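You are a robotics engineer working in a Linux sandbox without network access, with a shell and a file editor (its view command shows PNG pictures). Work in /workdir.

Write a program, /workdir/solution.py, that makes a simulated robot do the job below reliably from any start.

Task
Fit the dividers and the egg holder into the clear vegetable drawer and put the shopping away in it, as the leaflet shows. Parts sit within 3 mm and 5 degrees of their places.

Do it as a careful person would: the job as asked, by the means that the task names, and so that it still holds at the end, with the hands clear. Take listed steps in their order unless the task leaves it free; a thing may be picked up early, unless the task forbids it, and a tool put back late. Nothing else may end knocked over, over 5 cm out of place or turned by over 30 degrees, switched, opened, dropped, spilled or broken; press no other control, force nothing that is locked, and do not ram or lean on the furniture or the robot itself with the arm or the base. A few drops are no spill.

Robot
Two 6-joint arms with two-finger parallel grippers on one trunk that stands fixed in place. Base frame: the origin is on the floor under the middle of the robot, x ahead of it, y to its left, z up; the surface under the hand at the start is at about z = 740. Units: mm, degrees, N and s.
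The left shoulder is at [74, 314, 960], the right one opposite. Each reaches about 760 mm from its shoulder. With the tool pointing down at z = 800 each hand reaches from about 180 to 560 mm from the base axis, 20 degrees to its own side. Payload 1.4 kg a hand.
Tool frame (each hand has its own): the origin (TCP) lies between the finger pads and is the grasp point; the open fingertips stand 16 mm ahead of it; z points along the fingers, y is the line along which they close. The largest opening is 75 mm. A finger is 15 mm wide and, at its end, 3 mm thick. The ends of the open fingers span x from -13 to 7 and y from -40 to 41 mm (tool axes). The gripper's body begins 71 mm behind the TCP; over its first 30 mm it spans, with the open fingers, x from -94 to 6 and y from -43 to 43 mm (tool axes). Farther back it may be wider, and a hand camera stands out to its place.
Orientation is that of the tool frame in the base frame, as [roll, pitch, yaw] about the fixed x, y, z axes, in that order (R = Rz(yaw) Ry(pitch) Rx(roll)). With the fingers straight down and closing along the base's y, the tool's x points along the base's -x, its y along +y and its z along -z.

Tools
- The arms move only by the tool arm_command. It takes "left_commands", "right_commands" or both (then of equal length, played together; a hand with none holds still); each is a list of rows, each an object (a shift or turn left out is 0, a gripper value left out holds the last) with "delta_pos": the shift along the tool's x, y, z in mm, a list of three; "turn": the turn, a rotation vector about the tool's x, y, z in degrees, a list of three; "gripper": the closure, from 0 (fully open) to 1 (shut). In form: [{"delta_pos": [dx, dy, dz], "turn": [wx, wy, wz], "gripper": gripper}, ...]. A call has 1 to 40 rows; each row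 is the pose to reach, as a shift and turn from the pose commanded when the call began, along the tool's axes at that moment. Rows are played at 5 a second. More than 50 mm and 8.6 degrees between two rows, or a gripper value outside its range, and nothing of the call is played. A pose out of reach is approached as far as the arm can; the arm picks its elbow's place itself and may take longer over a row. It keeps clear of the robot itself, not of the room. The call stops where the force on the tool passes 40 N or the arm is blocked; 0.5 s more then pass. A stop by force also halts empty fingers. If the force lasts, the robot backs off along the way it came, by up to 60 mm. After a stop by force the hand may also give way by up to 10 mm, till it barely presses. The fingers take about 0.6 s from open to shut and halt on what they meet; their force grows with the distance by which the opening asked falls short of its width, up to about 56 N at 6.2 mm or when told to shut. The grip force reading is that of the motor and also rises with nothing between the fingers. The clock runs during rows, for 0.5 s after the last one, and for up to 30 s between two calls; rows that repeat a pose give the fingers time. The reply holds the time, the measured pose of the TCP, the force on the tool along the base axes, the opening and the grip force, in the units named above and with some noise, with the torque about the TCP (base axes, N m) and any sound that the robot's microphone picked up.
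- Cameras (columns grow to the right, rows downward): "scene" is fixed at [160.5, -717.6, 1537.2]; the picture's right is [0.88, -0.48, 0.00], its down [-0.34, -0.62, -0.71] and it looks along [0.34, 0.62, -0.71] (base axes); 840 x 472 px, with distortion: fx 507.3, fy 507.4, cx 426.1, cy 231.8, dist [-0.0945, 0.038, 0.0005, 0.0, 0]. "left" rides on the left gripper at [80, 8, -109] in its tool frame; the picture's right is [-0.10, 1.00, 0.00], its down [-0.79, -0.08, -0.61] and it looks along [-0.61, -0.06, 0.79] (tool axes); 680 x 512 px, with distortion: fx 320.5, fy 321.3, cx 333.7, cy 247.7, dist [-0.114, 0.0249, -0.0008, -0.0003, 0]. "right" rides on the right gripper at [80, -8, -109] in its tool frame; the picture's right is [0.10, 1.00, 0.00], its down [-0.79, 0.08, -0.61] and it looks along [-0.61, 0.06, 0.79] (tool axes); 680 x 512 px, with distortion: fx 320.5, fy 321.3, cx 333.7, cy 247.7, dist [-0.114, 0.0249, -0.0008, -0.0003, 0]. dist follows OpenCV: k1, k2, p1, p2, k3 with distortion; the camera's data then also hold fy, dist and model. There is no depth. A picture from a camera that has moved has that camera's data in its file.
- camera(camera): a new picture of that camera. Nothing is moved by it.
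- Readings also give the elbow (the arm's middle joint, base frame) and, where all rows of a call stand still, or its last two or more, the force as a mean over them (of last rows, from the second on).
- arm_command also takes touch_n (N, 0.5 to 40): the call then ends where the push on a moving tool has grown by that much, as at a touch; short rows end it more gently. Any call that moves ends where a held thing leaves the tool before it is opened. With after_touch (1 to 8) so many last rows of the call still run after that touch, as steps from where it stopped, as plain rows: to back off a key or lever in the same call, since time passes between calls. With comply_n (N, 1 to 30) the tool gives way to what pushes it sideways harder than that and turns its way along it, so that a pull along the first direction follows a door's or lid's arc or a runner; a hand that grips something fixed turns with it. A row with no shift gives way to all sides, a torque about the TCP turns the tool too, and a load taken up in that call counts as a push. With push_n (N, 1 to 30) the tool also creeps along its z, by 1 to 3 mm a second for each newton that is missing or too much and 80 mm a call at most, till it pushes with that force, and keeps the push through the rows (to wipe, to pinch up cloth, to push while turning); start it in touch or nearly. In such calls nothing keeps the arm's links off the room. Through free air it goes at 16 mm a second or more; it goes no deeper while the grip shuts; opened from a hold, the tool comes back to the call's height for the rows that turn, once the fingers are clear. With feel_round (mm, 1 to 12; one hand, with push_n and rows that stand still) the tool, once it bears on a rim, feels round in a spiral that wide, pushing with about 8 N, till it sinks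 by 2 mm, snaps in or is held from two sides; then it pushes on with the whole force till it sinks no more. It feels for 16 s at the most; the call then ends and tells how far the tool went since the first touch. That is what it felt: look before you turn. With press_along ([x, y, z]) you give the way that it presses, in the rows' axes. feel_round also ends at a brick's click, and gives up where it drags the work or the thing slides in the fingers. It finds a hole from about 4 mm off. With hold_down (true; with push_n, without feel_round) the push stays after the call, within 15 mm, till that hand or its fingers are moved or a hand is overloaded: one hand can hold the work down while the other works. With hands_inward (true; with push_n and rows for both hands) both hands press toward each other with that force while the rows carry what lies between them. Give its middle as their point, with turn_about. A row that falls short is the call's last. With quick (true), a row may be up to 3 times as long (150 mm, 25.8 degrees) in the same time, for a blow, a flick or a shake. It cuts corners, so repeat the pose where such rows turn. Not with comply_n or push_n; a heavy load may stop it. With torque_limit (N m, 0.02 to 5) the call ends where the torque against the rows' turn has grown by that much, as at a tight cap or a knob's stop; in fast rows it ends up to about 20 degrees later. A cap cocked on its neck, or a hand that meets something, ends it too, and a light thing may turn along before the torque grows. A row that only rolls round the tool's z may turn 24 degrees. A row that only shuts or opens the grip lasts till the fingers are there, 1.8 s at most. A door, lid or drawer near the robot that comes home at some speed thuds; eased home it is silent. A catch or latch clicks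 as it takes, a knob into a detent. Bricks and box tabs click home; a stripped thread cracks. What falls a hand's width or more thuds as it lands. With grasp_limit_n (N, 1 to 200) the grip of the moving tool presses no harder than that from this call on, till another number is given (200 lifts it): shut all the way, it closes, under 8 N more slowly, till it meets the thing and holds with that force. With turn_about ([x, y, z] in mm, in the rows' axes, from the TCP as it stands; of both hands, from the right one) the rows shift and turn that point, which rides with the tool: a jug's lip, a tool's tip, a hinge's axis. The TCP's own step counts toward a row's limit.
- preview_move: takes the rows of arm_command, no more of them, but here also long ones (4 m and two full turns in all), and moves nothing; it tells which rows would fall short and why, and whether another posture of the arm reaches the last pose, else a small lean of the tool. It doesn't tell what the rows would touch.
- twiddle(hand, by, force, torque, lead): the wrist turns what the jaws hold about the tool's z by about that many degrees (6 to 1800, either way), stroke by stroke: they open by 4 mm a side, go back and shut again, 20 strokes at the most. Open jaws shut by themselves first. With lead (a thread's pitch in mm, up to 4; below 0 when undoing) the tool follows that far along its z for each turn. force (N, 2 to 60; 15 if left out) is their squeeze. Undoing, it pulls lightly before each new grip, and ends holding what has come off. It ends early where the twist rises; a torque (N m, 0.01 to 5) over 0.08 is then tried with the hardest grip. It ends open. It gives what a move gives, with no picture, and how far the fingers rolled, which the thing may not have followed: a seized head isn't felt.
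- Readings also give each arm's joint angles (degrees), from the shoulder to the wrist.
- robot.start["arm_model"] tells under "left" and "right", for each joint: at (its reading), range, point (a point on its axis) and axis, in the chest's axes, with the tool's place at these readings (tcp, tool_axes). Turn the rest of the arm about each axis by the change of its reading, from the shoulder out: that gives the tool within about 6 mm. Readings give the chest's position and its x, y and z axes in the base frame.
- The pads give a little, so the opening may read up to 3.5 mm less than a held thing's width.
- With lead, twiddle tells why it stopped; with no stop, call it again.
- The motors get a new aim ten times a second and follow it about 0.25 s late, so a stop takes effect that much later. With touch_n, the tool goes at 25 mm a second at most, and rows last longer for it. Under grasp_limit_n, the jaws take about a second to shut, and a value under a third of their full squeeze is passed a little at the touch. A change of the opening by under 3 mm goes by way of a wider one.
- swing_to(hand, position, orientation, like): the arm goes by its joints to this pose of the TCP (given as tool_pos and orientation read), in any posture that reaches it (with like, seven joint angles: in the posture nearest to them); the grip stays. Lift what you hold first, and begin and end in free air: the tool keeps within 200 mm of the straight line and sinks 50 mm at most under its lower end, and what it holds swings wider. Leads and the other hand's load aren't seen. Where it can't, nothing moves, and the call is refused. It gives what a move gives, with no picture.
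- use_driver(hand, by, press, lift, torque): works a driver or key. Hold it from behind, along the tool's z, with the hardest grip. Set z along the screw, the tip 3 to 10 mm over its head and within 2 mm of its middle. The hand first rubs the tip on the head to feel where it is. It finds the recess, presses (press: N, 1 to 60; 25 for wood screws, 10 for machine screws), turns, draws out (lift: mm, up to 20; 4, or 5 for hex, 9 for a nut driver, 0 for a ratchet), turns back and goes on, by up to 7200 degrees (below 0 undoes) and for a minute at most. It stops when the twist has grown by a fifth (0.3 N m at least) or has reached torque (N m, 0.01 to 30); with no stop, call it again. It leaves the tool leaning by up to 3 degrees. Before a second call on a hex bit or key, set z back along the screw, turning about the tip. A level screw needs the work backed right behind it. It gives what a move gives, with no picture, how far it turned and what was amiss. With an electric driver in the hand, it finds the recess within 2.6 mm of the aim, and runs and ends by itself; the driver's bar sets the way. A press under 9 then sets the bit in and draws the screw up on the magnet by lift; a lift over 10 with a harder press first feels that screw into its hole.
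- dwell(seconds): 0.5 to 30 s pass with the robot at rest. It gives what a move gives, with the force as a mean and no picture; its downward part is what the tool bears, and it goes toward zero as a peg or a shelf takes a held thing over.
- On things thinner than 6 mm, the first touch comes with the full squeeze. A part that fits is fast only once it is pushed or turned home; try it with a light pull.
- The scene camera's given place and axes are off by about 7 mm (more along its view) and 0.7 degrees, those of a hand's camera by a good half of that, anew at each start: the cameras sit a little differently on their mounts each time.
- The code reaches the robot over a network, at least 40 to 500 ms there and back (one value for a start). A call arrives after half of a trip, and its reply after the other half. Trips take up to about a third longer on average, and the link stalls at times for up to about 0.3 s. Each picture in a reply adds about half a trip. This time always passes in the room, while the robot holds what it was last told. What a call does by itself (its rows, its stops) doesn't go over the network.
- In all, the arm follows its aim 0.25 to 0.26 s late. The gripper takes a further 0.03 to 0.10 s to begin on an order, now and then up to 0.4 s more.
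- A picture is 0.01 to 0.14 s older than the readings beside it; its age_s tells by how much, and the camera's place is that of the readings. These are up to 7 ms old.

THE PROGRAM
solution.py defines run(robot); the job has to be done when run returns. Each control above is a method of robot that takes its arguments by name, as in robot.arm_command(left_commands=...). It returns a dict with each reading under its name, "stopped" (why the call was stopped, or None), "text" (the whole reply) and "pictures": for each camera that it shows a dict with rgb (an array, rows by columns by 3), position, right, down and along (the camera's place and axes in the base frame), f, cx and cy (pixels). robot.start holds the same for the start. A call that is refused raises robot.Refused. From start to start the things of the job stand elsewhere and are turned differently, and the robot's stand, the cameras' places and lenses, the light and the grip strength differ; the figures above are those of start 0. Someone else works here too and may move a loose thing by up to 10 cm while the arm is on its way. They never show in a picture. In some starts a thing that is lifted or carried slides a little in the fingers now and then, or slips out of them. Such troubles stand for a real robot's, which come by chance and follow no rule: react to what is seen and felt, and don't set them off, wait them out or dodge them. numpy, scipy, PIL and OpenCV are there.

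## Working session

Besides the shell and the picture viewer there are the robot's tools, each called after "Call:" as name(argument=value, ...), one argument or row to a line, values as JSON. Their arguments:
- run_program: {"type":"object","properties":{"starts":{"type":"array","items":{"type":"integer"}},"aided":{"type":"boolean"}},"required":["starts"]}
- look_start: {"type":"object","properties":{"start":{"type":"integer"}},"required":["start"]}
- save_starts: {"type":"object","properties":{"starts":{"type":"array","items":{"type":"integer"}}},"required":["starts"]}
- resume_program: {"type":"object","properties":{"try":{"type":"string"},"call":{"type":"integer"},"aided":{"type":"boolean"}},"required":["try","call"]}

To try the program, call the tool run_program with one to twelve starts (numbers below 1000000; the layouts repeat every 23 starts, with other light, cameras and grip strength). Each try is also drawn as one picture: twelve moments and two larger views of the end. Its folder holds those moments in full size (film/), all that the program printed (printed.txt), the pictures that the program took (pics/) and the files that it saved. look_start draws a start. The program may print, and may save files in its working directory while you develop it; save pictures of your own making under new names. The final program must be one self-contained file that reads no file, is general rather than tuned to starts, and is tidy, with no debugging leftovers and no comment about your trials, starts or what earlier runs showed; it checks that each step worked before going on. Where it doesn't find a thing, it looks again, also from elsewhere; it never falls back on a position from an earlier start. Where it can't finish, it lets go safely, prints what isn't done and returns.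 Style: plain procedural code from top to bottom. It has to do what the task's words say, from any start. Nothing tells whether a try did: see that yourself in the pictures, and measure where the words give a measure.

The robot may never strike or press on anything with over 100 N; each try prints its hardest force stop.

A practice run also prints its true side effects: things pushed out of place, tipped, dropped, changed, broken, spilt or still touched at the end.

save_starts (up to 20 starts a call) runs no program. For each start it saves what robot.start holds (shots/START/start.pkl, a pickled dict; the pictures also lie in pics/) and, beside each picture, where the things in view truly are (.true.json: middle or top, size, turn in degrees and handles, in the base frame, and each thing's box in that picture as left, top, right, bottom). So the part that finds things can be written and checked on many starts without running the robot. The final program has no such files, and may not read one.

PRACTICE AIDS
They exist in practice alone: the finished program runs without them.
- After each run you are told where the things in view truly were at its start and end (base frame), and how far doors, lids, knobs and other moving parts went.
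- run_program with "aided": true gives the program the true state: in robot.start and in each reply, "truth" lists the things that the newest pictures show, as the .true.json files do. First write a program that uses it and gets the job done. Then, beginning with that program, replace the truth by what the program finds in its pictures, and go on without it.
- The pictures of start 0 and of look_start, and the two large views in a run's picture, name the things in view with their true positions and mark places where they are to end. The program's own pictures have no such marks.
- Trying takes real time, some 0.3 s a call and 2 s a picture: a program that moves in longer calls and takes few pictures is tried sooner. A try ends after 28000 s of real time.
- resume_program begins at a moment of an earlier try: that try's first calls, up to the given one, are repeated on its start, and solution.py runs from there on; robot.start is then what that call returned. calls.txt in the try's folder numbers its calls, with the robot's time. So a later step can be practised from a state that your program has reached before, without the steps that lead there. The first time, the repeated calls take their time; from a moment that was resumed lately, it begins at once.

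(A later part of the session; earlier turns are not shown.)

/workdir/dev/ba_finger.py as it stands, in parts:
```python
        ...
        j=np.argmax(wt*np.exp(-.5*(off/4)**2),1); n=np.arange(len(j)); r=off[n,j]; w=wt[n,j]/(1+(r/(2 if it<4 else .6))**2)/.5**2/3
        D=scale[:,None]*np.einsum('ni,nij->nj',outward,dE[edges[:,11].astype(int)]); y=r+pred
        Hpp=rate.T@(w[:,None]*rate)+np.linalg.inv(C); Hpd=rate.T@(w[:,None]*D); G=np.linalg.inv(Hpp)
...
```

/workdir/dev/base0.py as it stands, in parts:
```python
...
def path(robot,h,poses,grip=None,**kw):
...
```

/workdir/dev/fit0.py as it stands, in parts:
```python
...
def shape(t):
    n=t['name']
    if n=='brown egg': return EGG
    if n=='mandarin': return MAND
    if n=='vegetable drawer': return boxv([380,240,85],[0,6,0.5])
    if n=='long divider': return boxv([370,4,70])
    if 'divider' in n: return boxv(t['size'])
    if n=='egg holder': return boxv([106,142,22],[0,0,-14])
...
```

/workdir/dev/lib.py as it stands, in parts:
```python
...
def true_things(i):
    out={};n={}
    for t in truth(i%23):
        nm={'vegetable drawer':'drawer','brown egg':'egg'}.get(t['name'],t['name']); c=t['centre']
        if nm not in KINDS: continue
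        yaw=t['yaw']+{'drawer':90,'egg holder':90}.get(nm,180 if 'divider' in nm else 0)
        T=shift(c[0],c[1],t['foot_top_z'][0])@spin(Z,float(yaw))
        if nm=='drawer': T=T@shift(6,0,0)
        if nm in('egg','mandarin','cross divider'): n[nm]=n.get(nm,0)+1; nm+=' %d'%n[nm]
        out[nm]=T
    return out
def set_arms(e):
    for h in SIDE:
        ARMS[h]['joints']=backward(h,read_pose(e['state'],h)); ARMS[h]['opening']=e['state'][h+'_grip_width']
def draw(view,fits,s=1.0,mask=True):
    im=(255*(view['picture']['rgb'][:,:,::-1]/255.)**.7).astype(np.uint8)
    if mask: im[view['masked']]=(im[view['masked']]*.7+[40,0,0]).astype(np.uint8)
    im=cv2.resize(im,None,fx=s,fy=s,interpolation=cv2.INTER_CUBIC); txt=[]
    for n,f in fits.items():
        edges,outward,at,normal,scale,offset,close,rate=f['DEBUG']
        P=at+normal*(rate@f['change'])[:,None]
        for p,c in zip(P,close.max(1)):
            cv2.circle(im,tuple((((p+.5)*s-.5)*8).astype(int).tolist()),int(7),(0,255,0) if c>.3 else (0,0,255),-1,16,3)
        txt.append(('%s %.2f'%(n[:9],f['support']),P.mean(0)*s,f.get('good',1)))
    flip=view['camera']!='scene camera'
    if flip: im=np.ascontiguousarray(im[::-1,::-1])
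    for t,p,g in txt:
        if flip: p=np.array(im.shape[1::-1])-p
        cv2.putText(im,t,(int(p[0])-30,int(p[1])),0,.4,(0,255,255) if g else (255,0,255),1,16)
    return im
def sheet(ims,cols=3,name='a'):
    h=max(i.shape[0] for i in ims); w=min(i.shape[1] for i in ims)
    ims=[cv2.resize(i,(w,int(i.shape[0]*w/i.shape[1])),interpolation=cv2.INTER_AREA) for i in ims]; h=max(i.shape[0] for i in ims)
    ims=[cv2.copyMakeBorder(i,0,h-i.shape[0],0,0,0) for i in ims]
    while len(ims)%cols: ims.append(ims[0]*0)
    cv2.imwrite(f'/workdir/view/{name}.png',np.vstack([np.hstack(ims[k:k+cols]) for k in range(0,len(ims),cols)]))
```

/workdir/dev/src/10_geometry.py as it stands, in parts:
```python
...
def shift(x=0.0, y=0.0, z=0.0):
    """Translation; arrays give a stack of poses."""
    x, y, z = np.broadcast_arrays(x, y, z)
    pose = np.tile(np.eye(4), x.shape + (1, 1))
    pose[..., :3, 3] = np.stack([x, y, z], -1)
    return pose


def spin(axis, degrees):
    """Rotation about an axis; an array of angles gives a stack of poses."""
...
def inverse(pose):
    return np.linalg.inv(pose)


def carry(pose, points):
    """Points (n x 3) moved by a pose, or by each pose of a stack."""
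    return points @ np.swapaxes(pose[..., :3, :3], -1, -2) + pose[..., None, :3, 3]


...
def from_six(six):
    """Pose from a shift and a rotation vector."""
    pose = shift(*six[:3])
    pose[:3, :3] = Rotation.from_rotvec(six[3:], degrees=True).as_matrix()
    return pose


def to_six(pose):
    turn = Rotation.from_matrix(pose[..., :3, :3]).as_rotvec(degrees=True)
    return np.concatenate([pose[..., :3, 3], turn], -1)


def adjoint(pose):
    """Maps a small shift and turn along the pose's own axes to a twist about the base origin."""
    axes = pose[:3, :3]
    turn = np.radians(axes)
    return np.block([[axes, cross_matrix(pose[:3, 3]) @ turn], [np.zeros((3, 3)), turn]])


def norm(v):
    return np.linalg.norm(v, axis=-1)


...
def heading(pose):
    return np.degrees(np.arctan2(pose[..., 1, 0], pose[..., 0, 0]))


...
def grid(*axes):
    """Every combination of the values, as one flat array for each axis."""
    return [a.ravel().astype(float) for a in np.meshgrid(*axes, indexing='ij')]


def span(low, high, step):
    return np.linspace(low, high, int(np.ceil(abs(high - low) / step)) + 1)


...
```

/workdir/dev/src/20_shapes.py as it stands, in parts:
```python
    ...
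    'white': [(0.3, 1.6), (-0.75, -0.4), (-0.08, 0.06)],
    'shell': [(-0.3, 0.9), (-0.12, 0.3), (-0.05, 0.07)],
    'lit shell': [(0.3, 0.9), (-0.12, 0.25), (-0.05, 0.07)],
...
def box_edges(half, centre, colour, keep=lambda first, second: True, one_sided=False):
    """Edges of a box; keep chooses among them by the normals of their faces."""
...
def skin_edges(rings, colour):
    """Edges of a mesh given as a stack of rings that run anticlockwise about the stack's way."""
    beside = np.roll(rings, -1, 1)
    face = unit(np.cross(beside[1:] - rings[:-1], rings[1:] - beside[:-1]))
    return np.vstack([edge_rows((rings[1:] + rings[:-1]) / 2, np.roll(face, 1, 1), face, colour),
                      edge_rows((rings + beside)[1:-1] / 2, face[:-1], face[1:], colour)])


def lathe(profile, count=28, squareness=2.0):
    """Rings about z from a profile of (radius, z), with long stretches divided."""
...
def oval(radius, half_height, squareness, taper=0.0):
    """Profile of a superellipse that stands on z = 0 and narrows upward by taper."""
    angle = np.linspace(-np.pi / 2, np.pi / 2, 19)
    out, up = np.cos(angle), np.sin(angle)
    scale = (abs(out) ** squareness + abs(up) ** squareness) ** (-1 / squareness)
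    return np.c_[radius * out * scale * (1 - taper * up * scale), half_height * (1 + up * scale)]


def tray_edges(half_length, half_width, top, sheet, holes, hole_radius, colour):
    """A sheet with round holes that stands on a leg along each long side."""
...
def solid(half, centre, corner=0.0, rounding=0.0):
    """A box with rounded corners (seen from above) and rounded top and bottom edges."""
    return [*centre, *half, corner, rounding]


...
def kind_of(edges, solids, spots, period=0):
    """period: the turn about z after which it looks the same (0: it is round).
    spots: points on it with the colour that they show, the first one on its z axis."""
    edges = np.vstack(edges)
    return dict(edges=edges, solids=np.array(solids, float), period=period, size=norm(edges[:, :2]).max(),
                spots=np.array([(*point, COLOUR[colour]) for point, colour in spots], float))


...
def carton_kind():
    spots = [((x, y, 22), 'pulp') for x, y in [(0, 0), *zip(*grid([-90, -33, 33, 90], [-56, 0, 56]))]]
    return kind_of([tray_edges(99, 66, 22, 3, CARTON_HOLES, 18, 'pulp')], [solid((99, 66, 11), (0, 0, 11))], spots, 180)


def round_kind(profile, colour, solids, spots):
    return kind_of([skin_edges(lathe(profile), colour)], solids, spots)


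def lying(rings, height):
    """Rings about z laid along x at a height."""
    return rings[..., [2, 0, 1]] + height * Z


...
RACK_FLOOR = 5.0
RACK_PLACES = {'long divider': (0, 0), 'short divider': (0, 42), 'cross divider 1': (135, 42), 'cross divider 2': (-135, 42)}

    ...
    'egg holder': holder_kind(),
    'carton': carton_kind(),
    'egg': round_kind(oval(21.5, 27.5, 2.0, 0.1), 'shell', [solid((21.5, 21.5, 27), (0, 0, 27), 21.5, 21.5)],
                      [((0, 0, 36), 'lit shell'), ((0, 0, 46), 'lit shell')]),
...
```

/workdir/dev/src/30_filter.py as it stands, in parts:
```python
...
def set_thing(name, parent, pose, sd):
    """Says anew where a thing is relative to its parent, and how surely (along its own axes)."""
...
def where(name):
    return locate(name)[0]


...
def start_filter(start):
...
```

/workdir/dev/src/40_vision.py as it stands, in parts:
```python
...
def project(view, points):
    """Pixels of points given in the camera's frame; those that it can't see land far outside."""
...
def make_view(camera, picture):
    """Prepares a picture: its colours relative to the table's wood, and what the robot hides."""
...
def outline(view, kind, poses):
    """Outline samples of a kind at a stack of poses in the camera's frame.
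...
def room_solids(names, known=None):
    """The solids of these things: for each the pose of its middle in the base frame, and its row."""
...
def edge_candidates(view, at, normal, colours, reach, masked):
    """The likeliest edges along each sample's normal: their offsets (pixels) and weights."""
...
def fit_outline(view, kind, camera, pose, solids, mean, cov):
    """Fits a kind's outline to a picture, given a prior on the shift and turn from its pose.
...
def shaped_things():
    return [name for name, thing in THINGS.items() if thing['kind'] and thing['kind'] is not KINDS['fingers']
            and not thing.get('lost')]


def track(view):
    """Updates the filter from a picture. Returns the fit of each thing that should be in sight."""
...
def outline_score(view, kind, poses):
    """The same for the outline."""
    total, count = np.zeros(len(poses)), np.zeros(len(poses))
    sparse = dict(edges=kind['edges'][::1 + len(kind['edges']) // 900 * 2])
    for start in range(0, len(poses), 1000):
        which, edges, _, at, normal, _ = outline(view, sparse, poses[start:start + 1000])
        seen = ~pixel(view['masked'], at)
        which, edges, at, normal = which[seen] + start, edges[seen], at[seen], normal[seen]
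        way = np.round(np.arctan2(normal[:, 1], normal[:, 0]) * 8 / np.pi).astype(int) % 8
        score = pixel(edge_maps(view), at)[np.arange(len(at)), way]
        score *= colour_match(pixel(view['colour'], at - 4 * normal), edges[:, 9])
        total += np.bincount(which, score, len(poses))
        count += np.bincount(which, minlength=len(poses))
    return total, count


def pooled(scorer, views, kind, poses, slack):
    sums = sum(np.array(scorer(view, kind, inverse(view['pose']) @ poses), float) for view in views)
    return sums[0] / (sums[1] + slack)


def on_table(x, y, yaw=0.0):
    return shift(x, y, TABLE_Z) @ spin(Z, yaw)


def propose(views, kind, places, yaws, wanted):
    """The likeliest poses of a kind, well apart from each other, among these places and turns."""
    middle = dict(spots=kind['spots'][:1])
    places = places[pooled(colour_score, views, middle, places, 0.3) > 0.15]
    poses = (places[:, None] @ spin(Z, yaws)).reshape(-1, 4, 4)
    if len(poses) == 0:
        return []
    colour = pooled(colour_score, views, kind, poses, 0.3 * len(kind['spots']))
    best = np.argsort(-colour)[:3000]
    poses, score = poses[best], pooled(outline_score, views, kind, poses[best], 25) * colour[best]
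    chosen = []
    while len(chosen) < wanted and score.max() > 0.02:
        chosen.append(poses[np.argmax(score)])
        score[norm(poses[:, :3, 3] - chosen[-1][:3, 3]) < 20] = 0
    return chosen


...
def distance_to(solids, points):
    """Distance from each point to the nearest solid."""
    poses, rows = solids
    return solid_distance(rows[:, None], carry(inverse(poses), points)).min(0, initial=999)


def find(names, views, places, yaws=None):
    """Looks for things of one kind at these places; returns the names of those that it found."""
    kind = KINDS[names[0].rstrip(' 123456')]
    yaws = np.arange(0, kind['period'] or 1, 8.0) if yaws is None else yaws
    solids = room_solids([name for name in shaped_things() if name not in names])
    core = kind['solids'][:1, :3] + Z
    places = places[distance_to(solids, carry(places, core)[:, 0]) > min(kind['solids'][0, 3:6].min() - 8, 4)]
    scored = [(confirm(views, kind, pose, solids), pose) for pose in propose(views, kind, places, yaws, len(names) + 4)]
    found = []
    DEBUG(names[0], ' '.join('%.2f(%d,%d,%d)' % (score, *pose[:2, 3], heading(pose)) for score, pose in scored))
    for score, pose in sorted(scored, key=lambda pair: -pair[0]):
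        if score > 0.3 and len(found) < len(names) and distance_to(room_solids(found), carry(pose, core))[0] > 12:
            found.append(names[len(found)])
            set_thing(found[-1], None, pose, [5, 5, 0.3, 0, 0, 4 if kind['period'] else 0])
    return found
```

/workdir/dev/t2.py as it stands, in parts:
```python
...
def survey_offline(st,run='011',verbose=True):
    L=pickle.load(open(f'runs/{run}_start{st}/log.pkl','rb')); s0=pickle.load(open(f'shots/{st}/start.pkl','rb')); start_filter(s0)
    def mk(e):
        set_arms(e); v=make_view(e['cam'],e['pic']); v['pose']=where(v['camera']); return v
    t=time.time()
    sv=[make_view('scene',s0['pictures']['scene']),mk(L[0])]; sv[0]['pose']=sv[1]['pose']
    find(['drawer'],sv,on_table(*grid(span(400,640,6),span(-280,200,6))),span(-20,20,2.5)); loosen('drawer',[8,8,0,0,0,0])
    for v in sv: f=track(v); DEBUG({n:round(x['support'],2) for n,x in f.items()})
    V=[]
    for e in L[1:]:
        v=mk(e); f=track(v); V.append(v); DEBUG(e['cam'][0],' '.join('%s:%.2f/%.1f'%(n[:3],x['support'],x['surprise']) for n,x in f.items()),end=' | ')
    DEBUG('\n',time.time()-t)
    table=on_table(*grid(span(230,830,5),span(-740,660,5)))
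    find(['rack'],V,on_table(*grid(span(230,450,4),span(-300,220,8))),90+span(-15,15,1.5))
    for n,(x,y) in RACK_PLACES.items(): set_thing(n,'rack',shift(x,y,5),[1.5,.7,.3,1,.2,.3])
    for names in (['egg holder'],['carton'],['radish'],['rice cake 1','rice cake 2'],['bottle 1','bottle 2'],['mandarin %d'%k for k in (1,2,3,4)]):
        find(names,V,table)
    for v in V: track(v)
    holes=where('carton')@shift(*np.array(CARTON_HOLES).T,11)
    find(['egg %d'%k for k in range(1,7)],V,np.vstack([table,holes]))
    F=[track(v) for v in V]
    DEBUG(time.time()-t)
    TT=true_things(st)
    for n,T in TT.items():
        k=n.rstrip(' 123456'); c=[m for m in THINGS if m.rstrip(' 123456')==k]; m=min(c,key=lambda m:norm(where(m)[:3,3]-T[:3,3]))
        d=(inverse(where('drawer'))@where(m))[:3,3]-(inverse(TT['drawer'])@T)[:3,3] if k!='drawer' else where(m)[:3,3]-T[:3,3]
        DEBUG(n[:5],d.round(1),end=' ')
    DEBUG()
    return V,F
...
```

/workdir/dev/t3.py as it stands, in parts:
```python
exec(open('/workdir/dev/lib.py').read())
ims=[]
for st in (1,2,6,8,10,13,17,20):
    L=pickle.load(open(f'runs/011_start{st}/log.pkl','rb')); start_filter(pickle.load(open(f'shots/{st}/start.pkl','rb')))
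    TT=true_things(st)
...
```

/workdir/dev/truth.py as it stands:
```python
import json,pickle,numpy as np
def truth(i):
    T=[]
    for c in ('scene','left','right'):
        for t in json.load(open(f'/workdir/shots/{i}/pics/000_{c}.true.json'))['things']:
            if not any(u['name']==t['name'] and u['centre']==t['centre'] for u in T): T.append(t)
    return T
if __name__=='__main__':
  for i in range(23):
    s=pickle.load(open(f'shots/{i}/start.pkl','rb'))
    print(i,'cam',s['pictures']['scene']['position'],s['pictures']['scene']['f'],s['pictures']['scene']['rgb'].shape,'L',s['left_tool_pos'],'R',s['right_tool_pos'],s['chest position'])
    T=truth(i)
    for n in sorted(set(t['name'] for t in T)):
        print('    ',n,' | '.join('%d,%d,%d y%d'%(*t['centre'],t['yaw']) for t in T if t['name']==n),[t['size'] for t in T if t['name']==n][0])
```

View /workdir/view/a.png

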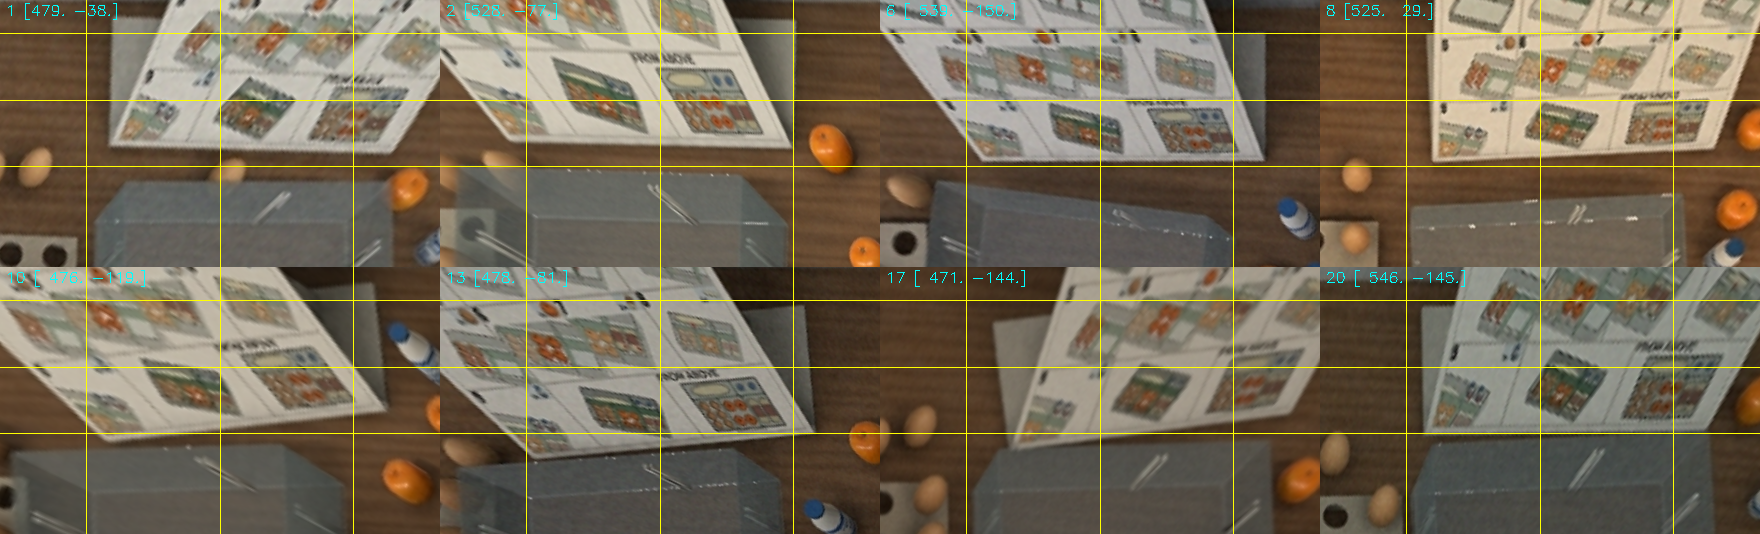

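```bash
cd /workdir; python3 - <<'E'
p='/workdir/dev/src/20_shapes.py'; s=open(p).read()
s=s.replace('''def round_kind(''','''def leaflet_kind(lean=30.0):
    """A board that leans back from its lower edge, which is the frame's y axis."""
    tipped = spin(Y, lean)
    edges = box_edges((1, 210, 150), (1, 0, 150), 'paper')
    edges = edges[edges[:, 2] < 160]
    edges[:, :9] = (edges[:, :9].reshape(-1, 3) @ tipped[:3, :3].T).reshape(-1, 9)
    steps = [solid((12, 210, 13), tipped[:3, 2] * up + 8 * X) for up in span(13, 340, 28)]
    spots = [(tipped[:3, 2] * up + y * Y, 'paper') for y, up in zip(*grid([0, -203, 203], [6, 90]))]
    return kind_of([edges], [solid((95, 210, 2), (95, 0, 2))] + steps, spots, 360)


def round_kind(''').replace("    'carton': carton_kind(),","    'carton': carton_kind(),\n    'leaflet': leaflet_kind(),").replace("    'shell':","    'paper': [(0.4, 1.7), (-0.7, -0.3), (-0.05, 0.08)],\n    'shell':")
open(p,'w').write(s)
p='/workdir/dev/src/40_vision.py'; s=open(p).read()
s=s.replace("""    places = places[distance_to(solids, carry(places, core)[:, 0]) > min(kind['solids'][0, 3:6].min() - 8, 4)]
""","").replace('''def find(names''','''def free_places(leave_out=()):
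    """Places all over the table on which no known thing stands."""
    places = on_table(*grid(span(230, 830, 5), span(-740, 660, 5)))
    solids = room_solids([name for name in shaped_things() if name not in leave_out])
    return places[distance_to(solids, places[:, :3, 3] + 8 * Z) > 12]


def find(names''')
open(p,'w').write(s)
p='/workdir/dev/t2.py'; s=open(p).read()
s=s.replace("    table=on_table(*grid(span(230,830,5),span(-740,660,5)))\n","    dx,dy=where('drawer')[:2,3]; find(['leaflet'],V,on_table(*grid(dx+span(150,280,5),dy+span(-130,80,6))),span(-14,14,2))\n").replace("find(names,V,table)","find(names,V,free_places())").replace("np.vstack([table,holes])","np.vstack([free_places(),holes])")
open(p,'w').write(s)
E
python3 dev/t2.py 2 0,1,3,5,9,11
```

```text
drawer 0.70(526,-88,-2) 0.45(526,-64,-2) 0.53(520,-112,-2) 0.42(526,-22,-2) 0.35(568,-88,-2)
{'drawer': np.float64(0.78)}
{'drawer': np.float64(0.73)}
l lef:0.92/1.9 dra:0.61/1.1 | l lef:0.93/1.0 dra:0.76/3.8 | l lef:0.89/0.6 dra:0.79/3.6 | l lef:0.91/0.7 dra:0.85/3.4 | l lef:0.96/0.8 | l lef:0.80/0.5 dra:0.68/3.7 | r rig:0.86/2.4 dra:0.59/1.6 | r rig:0.94/0.9 dra:0.79/2.5 | r rig:0.84/0.6 dra:0.82/2.1 | r rig:0.95/0.5 dra:0.92/1.5 | r rig:0.91/0.5 dra:0.90/1.1 | r rig:0.80/0.4 dra:0.70/2.8 | r rig:0.91/0.3 | 
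 1.7380142211914062
leaflet 0.88(759,-75,-2) 0.46(779,-75,2) 0.58(769,-93,2) 0.64(769,-57,-4) 0.49(759,-111,-2)
rack 0.88(354,-108,88) 0.65(350,-84,88) 0.63(350,-148,88) 0.59(350,-204,88) 0.57(350,-180,88)
egg holder 0.81(430,205,88) 0.44(425,160,88) 0.26(695,-145,88) 0.25(695,-180,88) 0.24(695,-210,88)
carton 0.51(590,235,88) 0.36(555,265,0) 0.39(555,205,0) 0.11(230,265,16) 0.14(255,295,104)
radish 0.40(300,270,-80) 0.48(305,250,-80) 0.29(295,290,104) 0.20(750,20,80) 0.25(290,315,104)
rice cake 1 0.66(465,-520,144) 0.58(355,-385,8) 0.13(470,-540,144) 0.28(485,-525,144) 0.18(470,-500,168) 0.21(360,-365,160)
bottle 1 0.83(645,-535,0) 0.80(580,-615,0) 0.07(565,-575,0)
mandarin 1 0.75(730,-355,0) 0.78(730,-475,0) 0.71(570,-415,0) 0.74(495,-400,0) 0.15(710,-470,0) 0.36(750,-360,0) 0.14(710,-350,0) 0.17(735,-495,0)
egg 1 0.42(705,195,0) 0.46(595,395,0) 0.42(515,375,0) 0.40(405,360,0) 0.71(554,167,88) 0.25(685,190,0) 0.49(700,100,0) 0.17(520,395,0) 0.21(500,360,0) 0.19(575,390,0)
50.64785385131836
drawe [ 1.4 -7.8 -0.3] long  [-1.  -3.7  0.4] cross [-0.8  1.8  0.6] cross [-3.   0.4  0.7] short [-2.1  0.8  0.4] egg h [0.7 1.7 1. ] egg 1 [ 1.6  0.7 -1. ] egg 2 [2.1 2.9 0.3] egg 3 [3.9 7.6 0.3] egg 4 [ 3.4 -0.3  0.1] egg 5 [ 1.7 -0.4 -0.1] egg 6 [2.3 1.9 0.2] manda [-3.2 -2.  -0.1] manda [-3.9 -2.5  0.1] manda [-3.2 -2.4  0.5] manda [-3.  -1.4  0.7] 
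```

View /workdir/view/a.png

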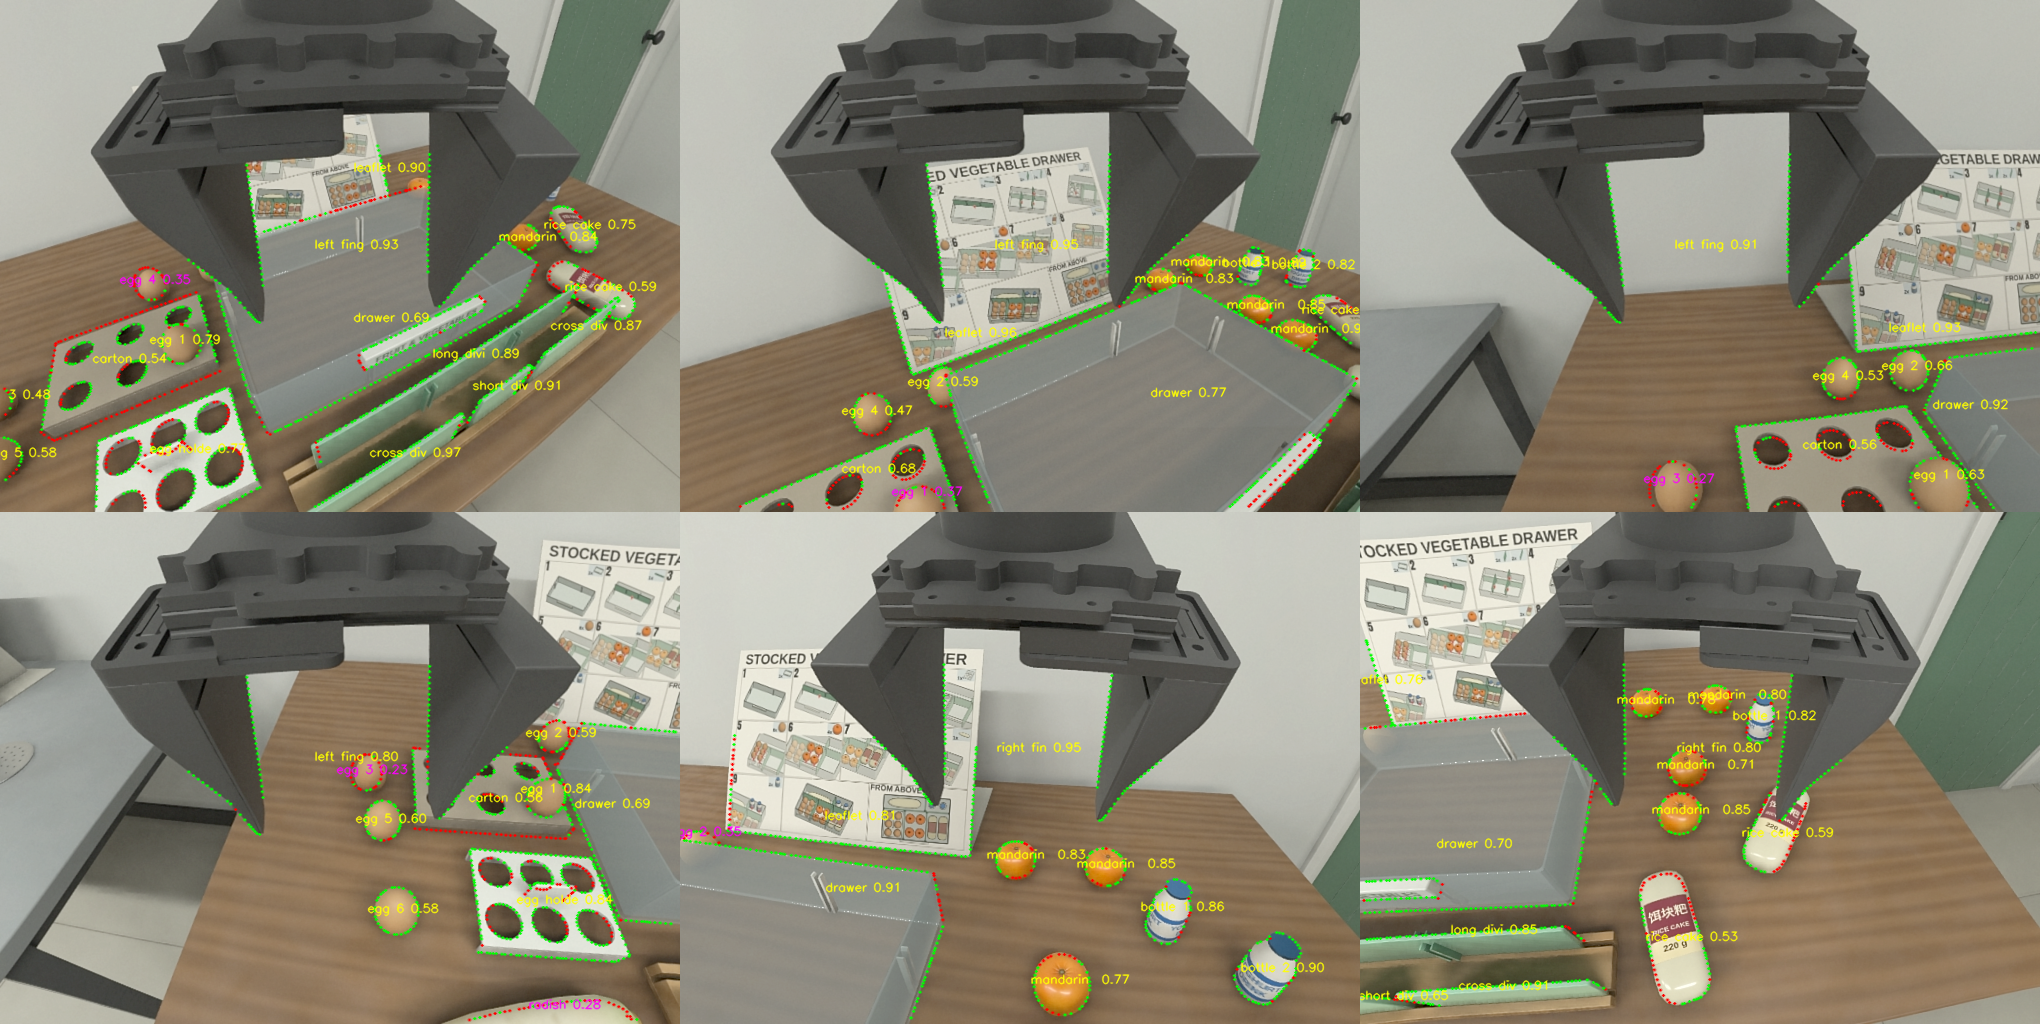

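```bash
cd /workdir; python3 - <<'E'
p='/workdir/dev/src/40_vision.py'; s=open(p).read()
a=s.index("def pooled("); b=s.index("def on_table")
s=s[:a]+'''def pooled(scorer, views, kind, poses, slack):
    """A score's mean over all that the pictures show of each pose; slack favours what is well seen."""
    sums = np.zeros((2, len(poses)))
    for view in views:
        to_camera = inverse(view['pose'])
        middles = carry(to_camera, poses[:, :3, 3])
        margin = kind['size'] * view['picture']['f'] / norm(middles)[:, None]
        at = project(view, middles)
        near = ((at > -margin) & (at < view['masked'].shape[::-1] + margin)).all(1)
        near &= norm(middles) < 1.9 * view['picture']['f'] + kind['size'] + 3000 * (view['camera'] == 'scene camera')
        if near.any():
            sums[:, near] += scorer(view, kind, to_camera @ poses[near])
    return sums[0] / (sums[1] + slack)


'''+s[b:]
s=s.replace("middle = dict(spots=kind['spots'][:1])\n    places = places[pooled(colour_score, views, middle, places, 0.3) > 0.15]","middle = dict(spots=kind['spots'][:1], size=0)\n    places = places[pooled(colour_score, views, middle, places, 0.3) > 0.25]")
s=s.replace("best = np.argsort(-colour)[:3000]","best = np.argsort(-colour)[:1500]\n    best = best[colour[best] >= 0.4 * colour.max()]")
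s=s.replace("    sparse = dict(edges=kind['edges'][::1 + len(kind['edges']) // 900 * 2])\n    for start in range(0, len(poses), 1000):\n        which, edges, _, at, normal, _ = outline(view, sparse, poses[start:start + 1000])","    sparse = dict(edges=kind['edges'][np.random.default_rng(0).permutation(len(kind['edges']))[:450]])\n    for start in range(0, len(poses), 500):\n        which, edges, _, at, normal, _ = outline(view, sparse, poses[start:start + 500])")
open(p,'w').write(s)
E
cat > dev/prep.py <<'E'
exec(open('/workdir/dev/lib.py').read())
DEBUG=lambda *a,**k:None
for run,st in [('011',s) for s in (1,2,6,8,10,13,17,20)]+[('006',0),('006',3),('006',7),('007',0)]:
    t=time.time()
    L=pickle.load(open(f'runs/{run}_start{st}/log.pkl','rb')); start_filter(pickle.load(open(f'shots/{st}/start.pkl','rb')))
    TT=true_things(st)
    for n,T in TT.items(): set_thing(n,None,T,[.4,.4,.2,0,0,.3 if 'egg ' not in n or 'holder' in n else 0])
    set_thing('rack',None,TT['long divider']@shift(0,0,-5),[0]*6)
    V=[]
    for i,e in enumerate(L):
        if run=='007' and i<9: continue
        set_arms(e); v=make_view(e['cam'],e['pic']); track(v); v['i']=i; V.append(v)
    for v in V: track(v)
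    H=[v for v in V if v['camera']!='scene camera']; H=H[::2] if run=='006' else H
    dx,dy=where('drawer')[:2,3]; got=find(['leaflet'],H,on_table(*grid(dx+span(150,280,5),dy+span(-130,80,6))),span(-14,14,2))
    for names in (['carton'],['radish'],['rice cake 1','rice cake 2'],['bottle 1','bottle 2']): got+=find(names,H,free_places())
    for v in V: track(v)
    print(run,st,len(got),'%.0f s'%(time.time()-t),[(n[:3],*where(n)[:2,3].round().astype(int).tolist(),int(heading(where(n)))) for n in got])
    pickle.dump(dict(run=run,st=st,things={n:where(n) for n in shaped_things()},truth=TT,views=[dict(i=v['i'],camera=v['camera'],pose=v['pose'],arms=v['arms'],masked=v['masked'],picture={k:x for k,x in v['picture'].items()},wood=(np.log(cv2.GaussianBlur(v['picture']['rgb'].astype(np.float32),(0,0),.8)+6).mean(2)[0,0],v['colour'][0,0],v['light'][0,0])) for v in V]),open(f'dev/prep_{run}_{st}.pkl','wb'))
E
rm -f dev/close0.pkl.bak; python3 dev/prep.py
```

```text
011 1 6 12 s [('lea', 703, -82, -1), ('car', 501, 288, 87), ('rad', 245, 356, -89), ('ric', 361, -333, 179), ('bot', 548, -347, 0), ('bot', 507, -431, 0)]
011 2 7 11 s [('lea', 759, -68, -1), ('car', 586, 241, 89), ('rad', 301, 256, -80), ('ric', 471, -507, 143), ('ric', 360, -373, 11), ('bot', 653, -525, 0), ('bot', 588, -605, 0)]
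011 6 7 12 s [('lea', 747, -187, 0), ('car', 585, 191, 90), ('rad', 327, 253, -91), ('ric', 386, -469, 33), ('ric', 356, -646, 78), ('bot', 560, -496, 0), ('bot', 650, -457, 0)]
011 8 7 12 s [('lea', 742, -19, 2), ('car', 575, 371, 89), ('rad', 311, 399, -89), ('ric', 485, -440, 66), ('ric', 353, -248, 15), ('bot', 583, -233, 0), ('bot', 327, -378, 0)]
011 10 6 11 s [('lea', 686, -163, 6), ('car', 536, 241, 89), ('rad', 270, 298, -88), ('ric', 411, -617, 41), ('bot', 766, -453, 0), ('bot', 431, -467, 0)]
011 13 7 11 s [('lea', 658, -106, 5), ('car', 535, 241, 89), ('rad', 273, 273, -97), ('ric', 394, -375, 178), ('ric', 392, -458, 165), ('bot', 397, -584, 0), ('bot', 534, -359, 0)]
011 17 6 11 s [('lea', 671, -217, 7), ('car', 520, 192, 89), ('rad', 273, 184, -85), ('ric', 425, -495, 11), ('bot', 487, -695, 0), ('bot', 290, -579, 0)]
011 20 7 12 s [('lea', 746, -181, 0), ('car', 574, 167, 91), ('rad', 313, 218, -94), ('ric', 359, -443, 178), ('ric', 371, -598, 0), ('bot', 637, -475, 0), ('bot', 363, -512, 0)]
006 0 7 22 s [('lea', 744, 19, -3), ('car', 578, 384, 90), ('rad', 328, 430, -98), ('ric', 360, -240, 169), ('ric', 422, -391, 83), ('bot', 327, -350, 0), ('bot', 605, -425, 0)]
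006 3 6 23 s [('lea', 665, -93, 2), ('car', 541, 284, 93), ('rad', 253, 298, -92), ('ric', 355, -429, 176), ('bot', 733, -418, 0), ('bot', 376, -501, 0)]
006 7 7 22 s [('lea', 689, -186, -5), ('car', 535, 191, 89), ('rad', 266, 199, -83), ('ric', 352, -439, 19), ('ric', 346, -530, 2), ('bot', 502, -433, 0), ('bot', 551, -556, 0)]
007 0 7 22 s [('lea', 745, 18, -3), ('car', 578, 383, 90), ('rad', 328, 439, -96), ('ric', 360, -240, 167), ('ric', 423, -391, 85), ('bot', 606, -426, 0), ('bot', 327, -350, 0)]
```

```bash
cd /workdir; cat > dev/ba.py <<'E'
exec(open('/workdir/dev/lib.py').read())
def b_drawer(p): return np.vstack([box_edges((p[0],p[1],p[2]/2),(0,0,p[2]/2),'clear'),box_edges((p[3],p[4],p[5]),(-p[6],0,p[7]),'white')])
def b_div(L): return lambda p: box_edges((p[0],p[1],p[2]/2),(0,0,p[2]/2),'green')
def b_holder(p): return np.vstack([tray_edges(p[0],p[1],p[2],p[3],list(zip(*grid([-p[4],0,p[4]],[-p[5],p[5]]))),p[6],'white'),box_edges((p[7],p[8],(p[9]-p[2])/2),(0,0,(p[9]+p[2])/2),'white',lambda a,b:b[2]>=0)])
def b_carton(p): return tray_edges(p[0],p[1],p[2],p[3],list(zip(*grid([-p[4],0,p[4]],[-p[5],p[5]]))),p[6],'pulp')
def b_egg(p): return skin_edges(lathe(oval(p[0],p[1],p[2]/10,p[3]/10))+p[4]*Z,'shell')
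def b_mand(p): return skin_edges(lathe(oval(p[0],p[1],p[2]/10,p[3]/10))+p[4]*Z,'orange')
def b_bottle(p): return np.vstack([skin_edges(lathe([(0,0),(p[0],0),(p[1],3),(p[1],p[2]),(p[3],p[4]),(p[3],69)]),'bottle'),skin_edges(lathe([(p[5],68),(p[5],p[6]),(0,p[6])]),'blue')])
RZ=[-90,-78,-52,-20,15,50,72,84,88]
def b_rad(p): return skin_edges(lying(lathe([(0,-p[9])]+[(r,z*p[9]/93) for r,z in zip(p[:9],RZ)]+[(p[8]-1,p[9]),(0,p[9])]),p[10]),'cream')
def b_cake(p):
    half=[(p[0],0),(p[1],30),(p[2],48),(p[3],p[5]-4.5),(p[4],p[5]-.5),(0,p[5])]
    return skin_edges(lying(lathe([(r,-z) for r,z in half[:0:-1]]+half,28,p[6]/10)*(1,p[7]/25,1),p[8]),'cream')
def b_leaf(p):
    e=box_edges((1,p[0],150),(1,0,150+p[2]),'paper'); e=e[e[:,2]<160+p[2]]; e[:,:9]=(e[:,:9].reshape(-1,3)@spin(Y,p[1])[:3,:3].T).reshape(-1,9); return e
B={'drawer':(b_drawer,[120.01,190.01,85.01,6.01,80,8,126,74]),'long divider':(b_div(0),[185,2,70]),'cross divider':(b_div(0),[76.6,2,70]),'short divider':(b_div(0),[34.6,2,70]),
'egg holder':(b_holder,[71,53,22,3.01,46,27,18,20,2,50]),'carton':(b_carton,[99.01,66.01,22,3.01,66,33,18]),'egg':(b_egg,[21.5,27.5,20,1,0]),'mandarin':(b_mand,[26.2,20,23.5,0,0]),
'bottle':(b_bottle,[17.5,19.5,47,12.5,65,13,72]),'radish':(b_rad,[8,15,21,24,25,24.5,22,16,9,93,25]),'rice cake':(b_cake,[25,24.7,23,18,10,61.5,26,18,18]),'leaflet':(b_leaf,[210.01,30,0])}
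P={k:np.array(v[1],float) for k,v in B.items()}; P0={k:v.copy() for k,v in P.items()}
SL={};n=0
for k in P: SL[k]=slice(n,n+len(P[k])); n+=len(P[k])
NP=n
runs=[pickle.load(open(f,'rb')) for f in sorted(glob.glob('dev/prep_*.pkl'))]
if os.path.exists('dev/ba.pkl'):
    P,old=pickle.load(open('dev/ba.pkl','rb'))
    for r,(th,vs) in zip(runs,old):
        r['things']=th
        for v,pz in zip(r['views'],vs): v['pose']=pz['pose']
def full(v):
    rgb=cv2.GaussianBlur(v['picture']['rgb'].astype(np.float32),(0,0),.8)+6; r,g,b=np.moveaxis(np.log(rgb),-1,0); c=np.dstack([(r+g+b)/3,r-b,g-(r+b)/2])
    return dict(v,colour=c-(c[0,0]-v['wood'][1]),light=rgb*(v['wood'][2]/rgb[0,0]))
for it in range(int(sys.argv[1])):
    wide=float(sys.argv[2]); dE={}
    for k,(fn,_) in B.items():
        E0=fn(P[k]); dE[k]=np.stack([(fn(P[k]+1e-4*d)-E0)[:,:3]/1e-4 for d in np.eye(len(P[k]))],-1); KINDS[k]['edges']=np.c_[E0,np.arange(len(E0))]
    A=np.eye(NP)/4**2; bb=np.concatenate([P0[k]-P[k] for k in P])/4**2; back=[]; RES={k:[] for k in P}
    for r in runs:
        names=[n for n in r['things'] if n!='rack']; N=6*len(names)+6*len(r['views'])+NP; H=np.zeros((N,N)); g=np.zeros(N); o=6*len(names); op=N-NP
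        THINGS.clear(); FILTER.update(mean=np.zeros(0),cov=np.zeros((0,0)))
        for n,T in r['things'].items(): set_thing(n,None,T,np.zeros(6))
        for j,n in enumerate(names):
            T=r['things'][n]; k=n.rstrip(' 123456'); rnd=KINDS[k]['period']==0
            if n in r['truth']: T0=r['truth'][n]; sd=[.3,.3,.3 if T0[2,3]>741 else .02,.3 if 'div' in n else .01,.02,.01 if rnd else .3]
            else: T0=on_table(*T[:2,3],heading(T)); sd=[30,30,.02,.01,.01,.01 if rnd else 10]
            w=1/np.square(sd); H[6*j:6*j+6,6*j:6*j+6]+=np.diag(w); g[6*j:6*j+6]+=w*to_six(inverse(T)@T0)
        for vi,v0 in enumerate(r['views']):
            v=full(v0); cam=v['pose']; cs=np.arange(o+6*vi,o+6*vi+6); H[cs,cs]+=1/np.square([6,6,6,1,1,1]); v0['H']=np.zeros((6,6)); v0['in']=[0,0]
            for j,n in enumerate(names):
                T=r['things'][n]; k=n.rstrip(' 123456'); kind=KINDS[k]
                if norm(T[:3,3]-cam[:3,3])>650 and v['camera']!='scene camera': continue
                f=fit_outline(v,kind,cam,T,room_solids([m for m in r['things'] if m!=n]),np.zeros(6),np.eye(6)*1e-6)
                if f is None: continue
                edges,outward,at,normal,scale,offset,close,rate=f['DEBUG']
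                off,wt=edge_candidates(v,at,normal,edges[:,9],8,True); q=np.argmax(wt*np.exp(-.5*(off/(2.5*wide))**2),1); m=np.arange(len(q)); y=off[m,q]; wt=wt[m,q]
                w=wt/(1+(y/wide)**2)**2/(.25+(.2*scale)**2)/3; RES[k]+=list(zip(y/scale,wt)); v0['in']=[v0['in'][0]+((abs(y)<1)&(wt>.3)).sum(),v0['in'][1]+len(y)]
                Jc=-rate@np.linalg.solve(adjoint(T),adjoint(cam)); D=scale[:,None]*np.einsum('ni,nij->nj',outward,dE[k][edges[:,11].astype(int)])
                J=np.c_[rate,Jc,D]; idx=np.r_[6*j:6*j+6,cs,op+SL[k].start:op+SL[k].stop]
                H[np.ix_(idx,idx)]+=J.T@(w[:,None]*J); g[idx]+=J.T@(w*y); v0['H']+=Jc.T@(w[:,None]*Jc)
        G=np.linalg.solve(H[:op,:op],np.c_[H[:op,op:],g[:op]]); A+=H[op:,op:]-H[op:,:op]@G[:,:-1]; bb+=g[op:]-H[op:,:op]@G[:,-1]; back.append((r,names,G,o))
    d=1.4*np.linalg.solve(A,bb)
    for k in P: P[k]+=d[SL[k]]
    for r,names,G,o in back:
        x=1.4*G[:,-1]-G[:,:-1]@d
        for j,n in enumerate(names): r['things'][n]=r['things'][n]@from_six(x[6*j:6*j+6])
        for vi,v in enumerate(r['views']): v['pose']=v['pose']@from_six(x[o+6*vi:o+6*vi+6])
    print(it,'step',abs(d).max().round(2),'inl',np.mean([v['in'][0]/max(v['in'][1],1) for r in runs for v in r['views']]).round(3),flush=True)
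for k in P:
    a=np.array(RES[k]); print(k,P[k].round(2).tolist(),'mad %.2f w %.2f'%(np.median(abs(a[a[:,1]>.3,0]))*1.48,a[:,1].mean()))
pickle.dump((P,[(r['things'],[dict(pose=v['pose'],H=v['H'],inl=v['in'],arms=v['arms'],camera=v['camera'],i=v['i'],run=r['run'],st=r['st']) for v in r['views']]) for r in runs]),open('dev/ba.pkl','wb'))
E
rm -f dev/ba.pkl; time python3 dev/ba.py 6 2.0 | head -6;  python3 dev/ba.py 8 1.0
```

```text
0 step 9.36 inl 0.75
1 step 5.1 inl 0.856
2 step 1.2 inl 0.886
3 step 1.22 inl 0.889
4 step 1.08 inl 0.89
5 step 1.13 inl 0.89
0 step 1.54 inl 0.9
1 step 0.95 inl 0.898
2 step 0.53 inl 0.898
3 step 0.55 inl 0.898
4 step 0.52 inl 0.898
5 step 0.63 inl 0.898
6 step 0.46 inl 0.898
7 step 0.32 inl 0.898
drawer [118.83, 189.29, 84.91, 5.53, 79.31, 8.39, 125.96, 73.5] mad 0.29 w 0.80
long divider [184.62, 1.95, 68.9] mad 0.07 w 0.95
cross divider [76.16, 1.9, 68.87] mad 0.12 w 0.94
short divider [34.11, 1.88, 68.91] mad 0.14 w 0.92
egg holder [71.24, 53.07, 21.24, 0.73, 47.09, 27.08, 18.05, 19.43, 1.68, 48.95] mad 0.20 w 0.93
carton [98.14, 62.0, 21.01, 1.35, 66.19, 33.06, 18.18] mad 0.20 w 0.93
egg [21.01, 26.12, 21.58, 1.78, 2.04] mad 0.32 w 0.69
mandarin [25.74, 18.66, 33.03, 0.33, 1.85] mad 0.50 w 0.95
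bottle [13.58, 19.16, 47.5, 13.01, 63.49, 12.91, 72.32] mad 0.30 w 0.96
radish [11.44, 17.8, 23.54, 25.73, 26.2, 25.16, 22.57, 18.15, 8.18, 89.75, 24.45] mad 0.26 w 0.67
rice cake [24.98, 25.07, 24.16, 19.0, 11.84, 61.92, 32.36, 17.05, 18.59] mad 0.25 w 0.83
leaflet [210.11, 30.04, 4.79] mad 0.18 w 0.88Exception ignored on flushing sys.stdout:
BrokenPipeError: [Errno 32] Broken pipe

real	1m32.206s
user	1m37.552s
sys	0m2.104s
```

```bash
cd /workdir; cat > dev/ba2.py <<'E'
src=open('/workdir/dev/ba.py').read(); exec(src[:src.index('for it in range')])
import collections
S=collections.defaultdict(list)
kind=dict(KINDS['drawer']); kind['edges']=b_drawer([120,190,85,6,80,8,126,74])
for r in runs:
    THINGS.clear(); FILTER.update(mean=np.zeros(0),cov=np.zeros((0,0)))
    for n,T in r['things'].items(): set_thing(n,None,T,np.zeros(6))
    for v0 in r['views']:
        if v0['camera']=='scene camera': continue
        v=full(v0); T=r['things']['drawer']
        f=fit_outline(v,kind,v['pose'],T,room_solids([m for m in r['things'] if m!='drawer']),np.zeros(6),np.eye(6)*1e-6)
        if f is None: continue
        edges,outward,at,normal,scale,offset,close,rate=f['DEBUG']
        off,wt=edge_candidates(v,at,normal,edges[:,9],8,True); q=np.argmax(wt*np.exp(-.5*(off/3)**2),1); m=np.arange(len(q)); y=off[m,q]/scale; wt=wt[m,q]
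        for e,o,yy,w,sc in zip(edges,outward,y,wt,scale):
            if w>.3 and sc>.9:
                nn=e[3:6]+e[6:9]; typ=('handle ' if e[9]!=0 else '')+('top' if nn[2]>0 else 'bottom' if nn[2]<0 else 'vert')+(' x%+d'%nn[0] if nn[0] and e[9] else '')
                ang=int(np.degrees(np.arcsin(abs(o[2]) if nn[2] else abs(o[0])))//22.5); S[typ,ang].append(yy)
for k in sorted(S): print(k,len(S[k]),np.percentile(S[k],[10,25,50,75,90]))
r=runs[[ (x['run'],x['st']) for x in runs].index(('007',0))]; ims=[]
for i,pt in ((11,(120,-190,60)),(11,(42,-187,60)),(13,(-120,-80,74)),(20,(-120,190,50)),(21,(120,190,50)),(10,(117,-51,60)),(14,(-120,80,70)),(22,(-120,-190,50))):
    v=[x for x in r['views'] if x['i']==i][0]; M=inverse(v['pose'])@r['things']['drawer']; c=project(v,carry(M,np.array([pt],float)))[0]
    if c[0]<0: continue
    s=5; A=np.array([[s,0,225-s*c[0]],[0,s,225-s*c[1]]]); im=cv2.warpAffine((255*(v['picture']['rgb'][:,:,::-1]/255.)**.8).astype(np.uint8),A,(450,450),flags=cv2.INTER_CUBIC)
    E=np.vstack([kind['edges'],box_edges((117,187,41),(0,0,44),'white')]); 
    for p,e in zip(project(v,carry(M,E[::3,:3]))*s+A[:,2],E[::3]): cv2.circle(im,tuple((p*8).astype(int).tolist()),8,(0,0,255) if e[9] else (0,255,0),-1,16,3)
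    ims.append(im[::-1,::-1])
sheet(ims,4)
E
python3 dev/ba2.py
```

```text
('bottom', 0) 5038 [-2.24 -1.25 -0.98 -0.69 -0.44]
('bottom', 1) 3460 [-1.39 -1.15 -0.93 -0.72 -0.52]
('bottom', 2) 81 [-0.99 -0.55 -0.44 -0.32 -0.11]
('handle bottom', 0) 136 [-1.96 -0.97 -0.62 -0.34 -0.07]
('handle bottom', 1) 119 [-1.23 -0.72 -0.34 -0.03  0.22]
('handle bottom', 2) 52 [-1.04 -0.57 -0.06  0.16  0.44]
('handle bottom x+1', 0) 593 [-0.93 -0.39  0.18  0.51  1.24]
('handle bottom x+1', 1) 23 [0.29 0.39 0.46 0.65 0.77]
('handle bottom x-1', 0) 1251 [-0.79 -0.42 -0.08  0.12  0.37]
('handle bottom x-1', 1) 1751 [-0.23 -0.07  0.06  0.19  0.3 ]
('handle bottom x-1', 2) 278 [-0.38 -0.16 -0.05  0.06  0.16]
('handle top', 0) 76 [-0.78 -0.67 -0.53 -0.34 -0.19]
('handle top', 1) 130 [-0.64 -0.53 -0.35 -0.22 -0.1 ]
('handle top', 2) 125 [-0.57 -0.39 -0.21 -0.06  0.07]
('handle top', 3) 3 [-0.25 -0.22 -0.16 -0.1  -0.06]
('handle top x+1', 0) 1578 [-0.61 -0.51 -0.42 -0.34 -0.29]
('handle top x+1', 1) 1829 [-0.58 -0.52 -0.45 -0.4  -0.34]
('handle top x+1', 2) 409 [-0.52 -0.44 -0.38 -0.32 -0.27]
('handle top x-1', 0) 631 [-0.69 -0.62 -0.52 -0.45 -0.38]
('handle top x-1', 1) 128 [-0.72 -0.65 -0.59 -0.55 -0.5 ]
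('handle vert x+1', 0) 76 [-2.01 -1.51 -1.05 -0.8  -0.58]
('handle vert x+1', 1) 46 [-2.2  -1.82 -1.13 -0.86 -0.62]
('handle vert x+1', 2) 132 [-1.83 -1.3  -0.94 -0.13  0.18]
('handle vert x+1', 3) 94 [-1.4  -1.02 -0.75 -0.32  1.07]
('handle vert x-1', 0) 46 [-1.13 -1.03 -0.66 -0.42 -0.32]
('handle vert x-1', 1) 84 [-1.25 -1.12 -0.97 -0.84 -0.77]
('handle vert x-1', 2) 124 [-1.2  -1.05 -0.93 -0.79 -0.65]
('handle vert x-1', 3) 143 [-1.   -0.88 -0.73 -0.56 -0.42]
('top', 0) 2887 [-0.96 -0.7  -0.56 -0.29  0.07]
('top', 1) 3456 [-1.05 -0.92 -0.74 -0.58 -0.24]
('top', 2) 3488 [-1.19 -0.86 -0.62 -0.28  0.95]
('top', 3) 219 [-1.03 -0.72 -0.42 -0.2   0.66]
('vert', 0) 537 [-2.22 -1.61 -1.19 -0.92 -0.44]
('vert', 1) 652 [-3.14 -2.79 -2.43 -1.86 -1.45]
('vert', 2) 804 [-2.89 -2.62 -2.31 -2.02 -1.61]
('vert', 3) 430 [-1.99 -1.68 -1.3  -0.93 -0.58]
```

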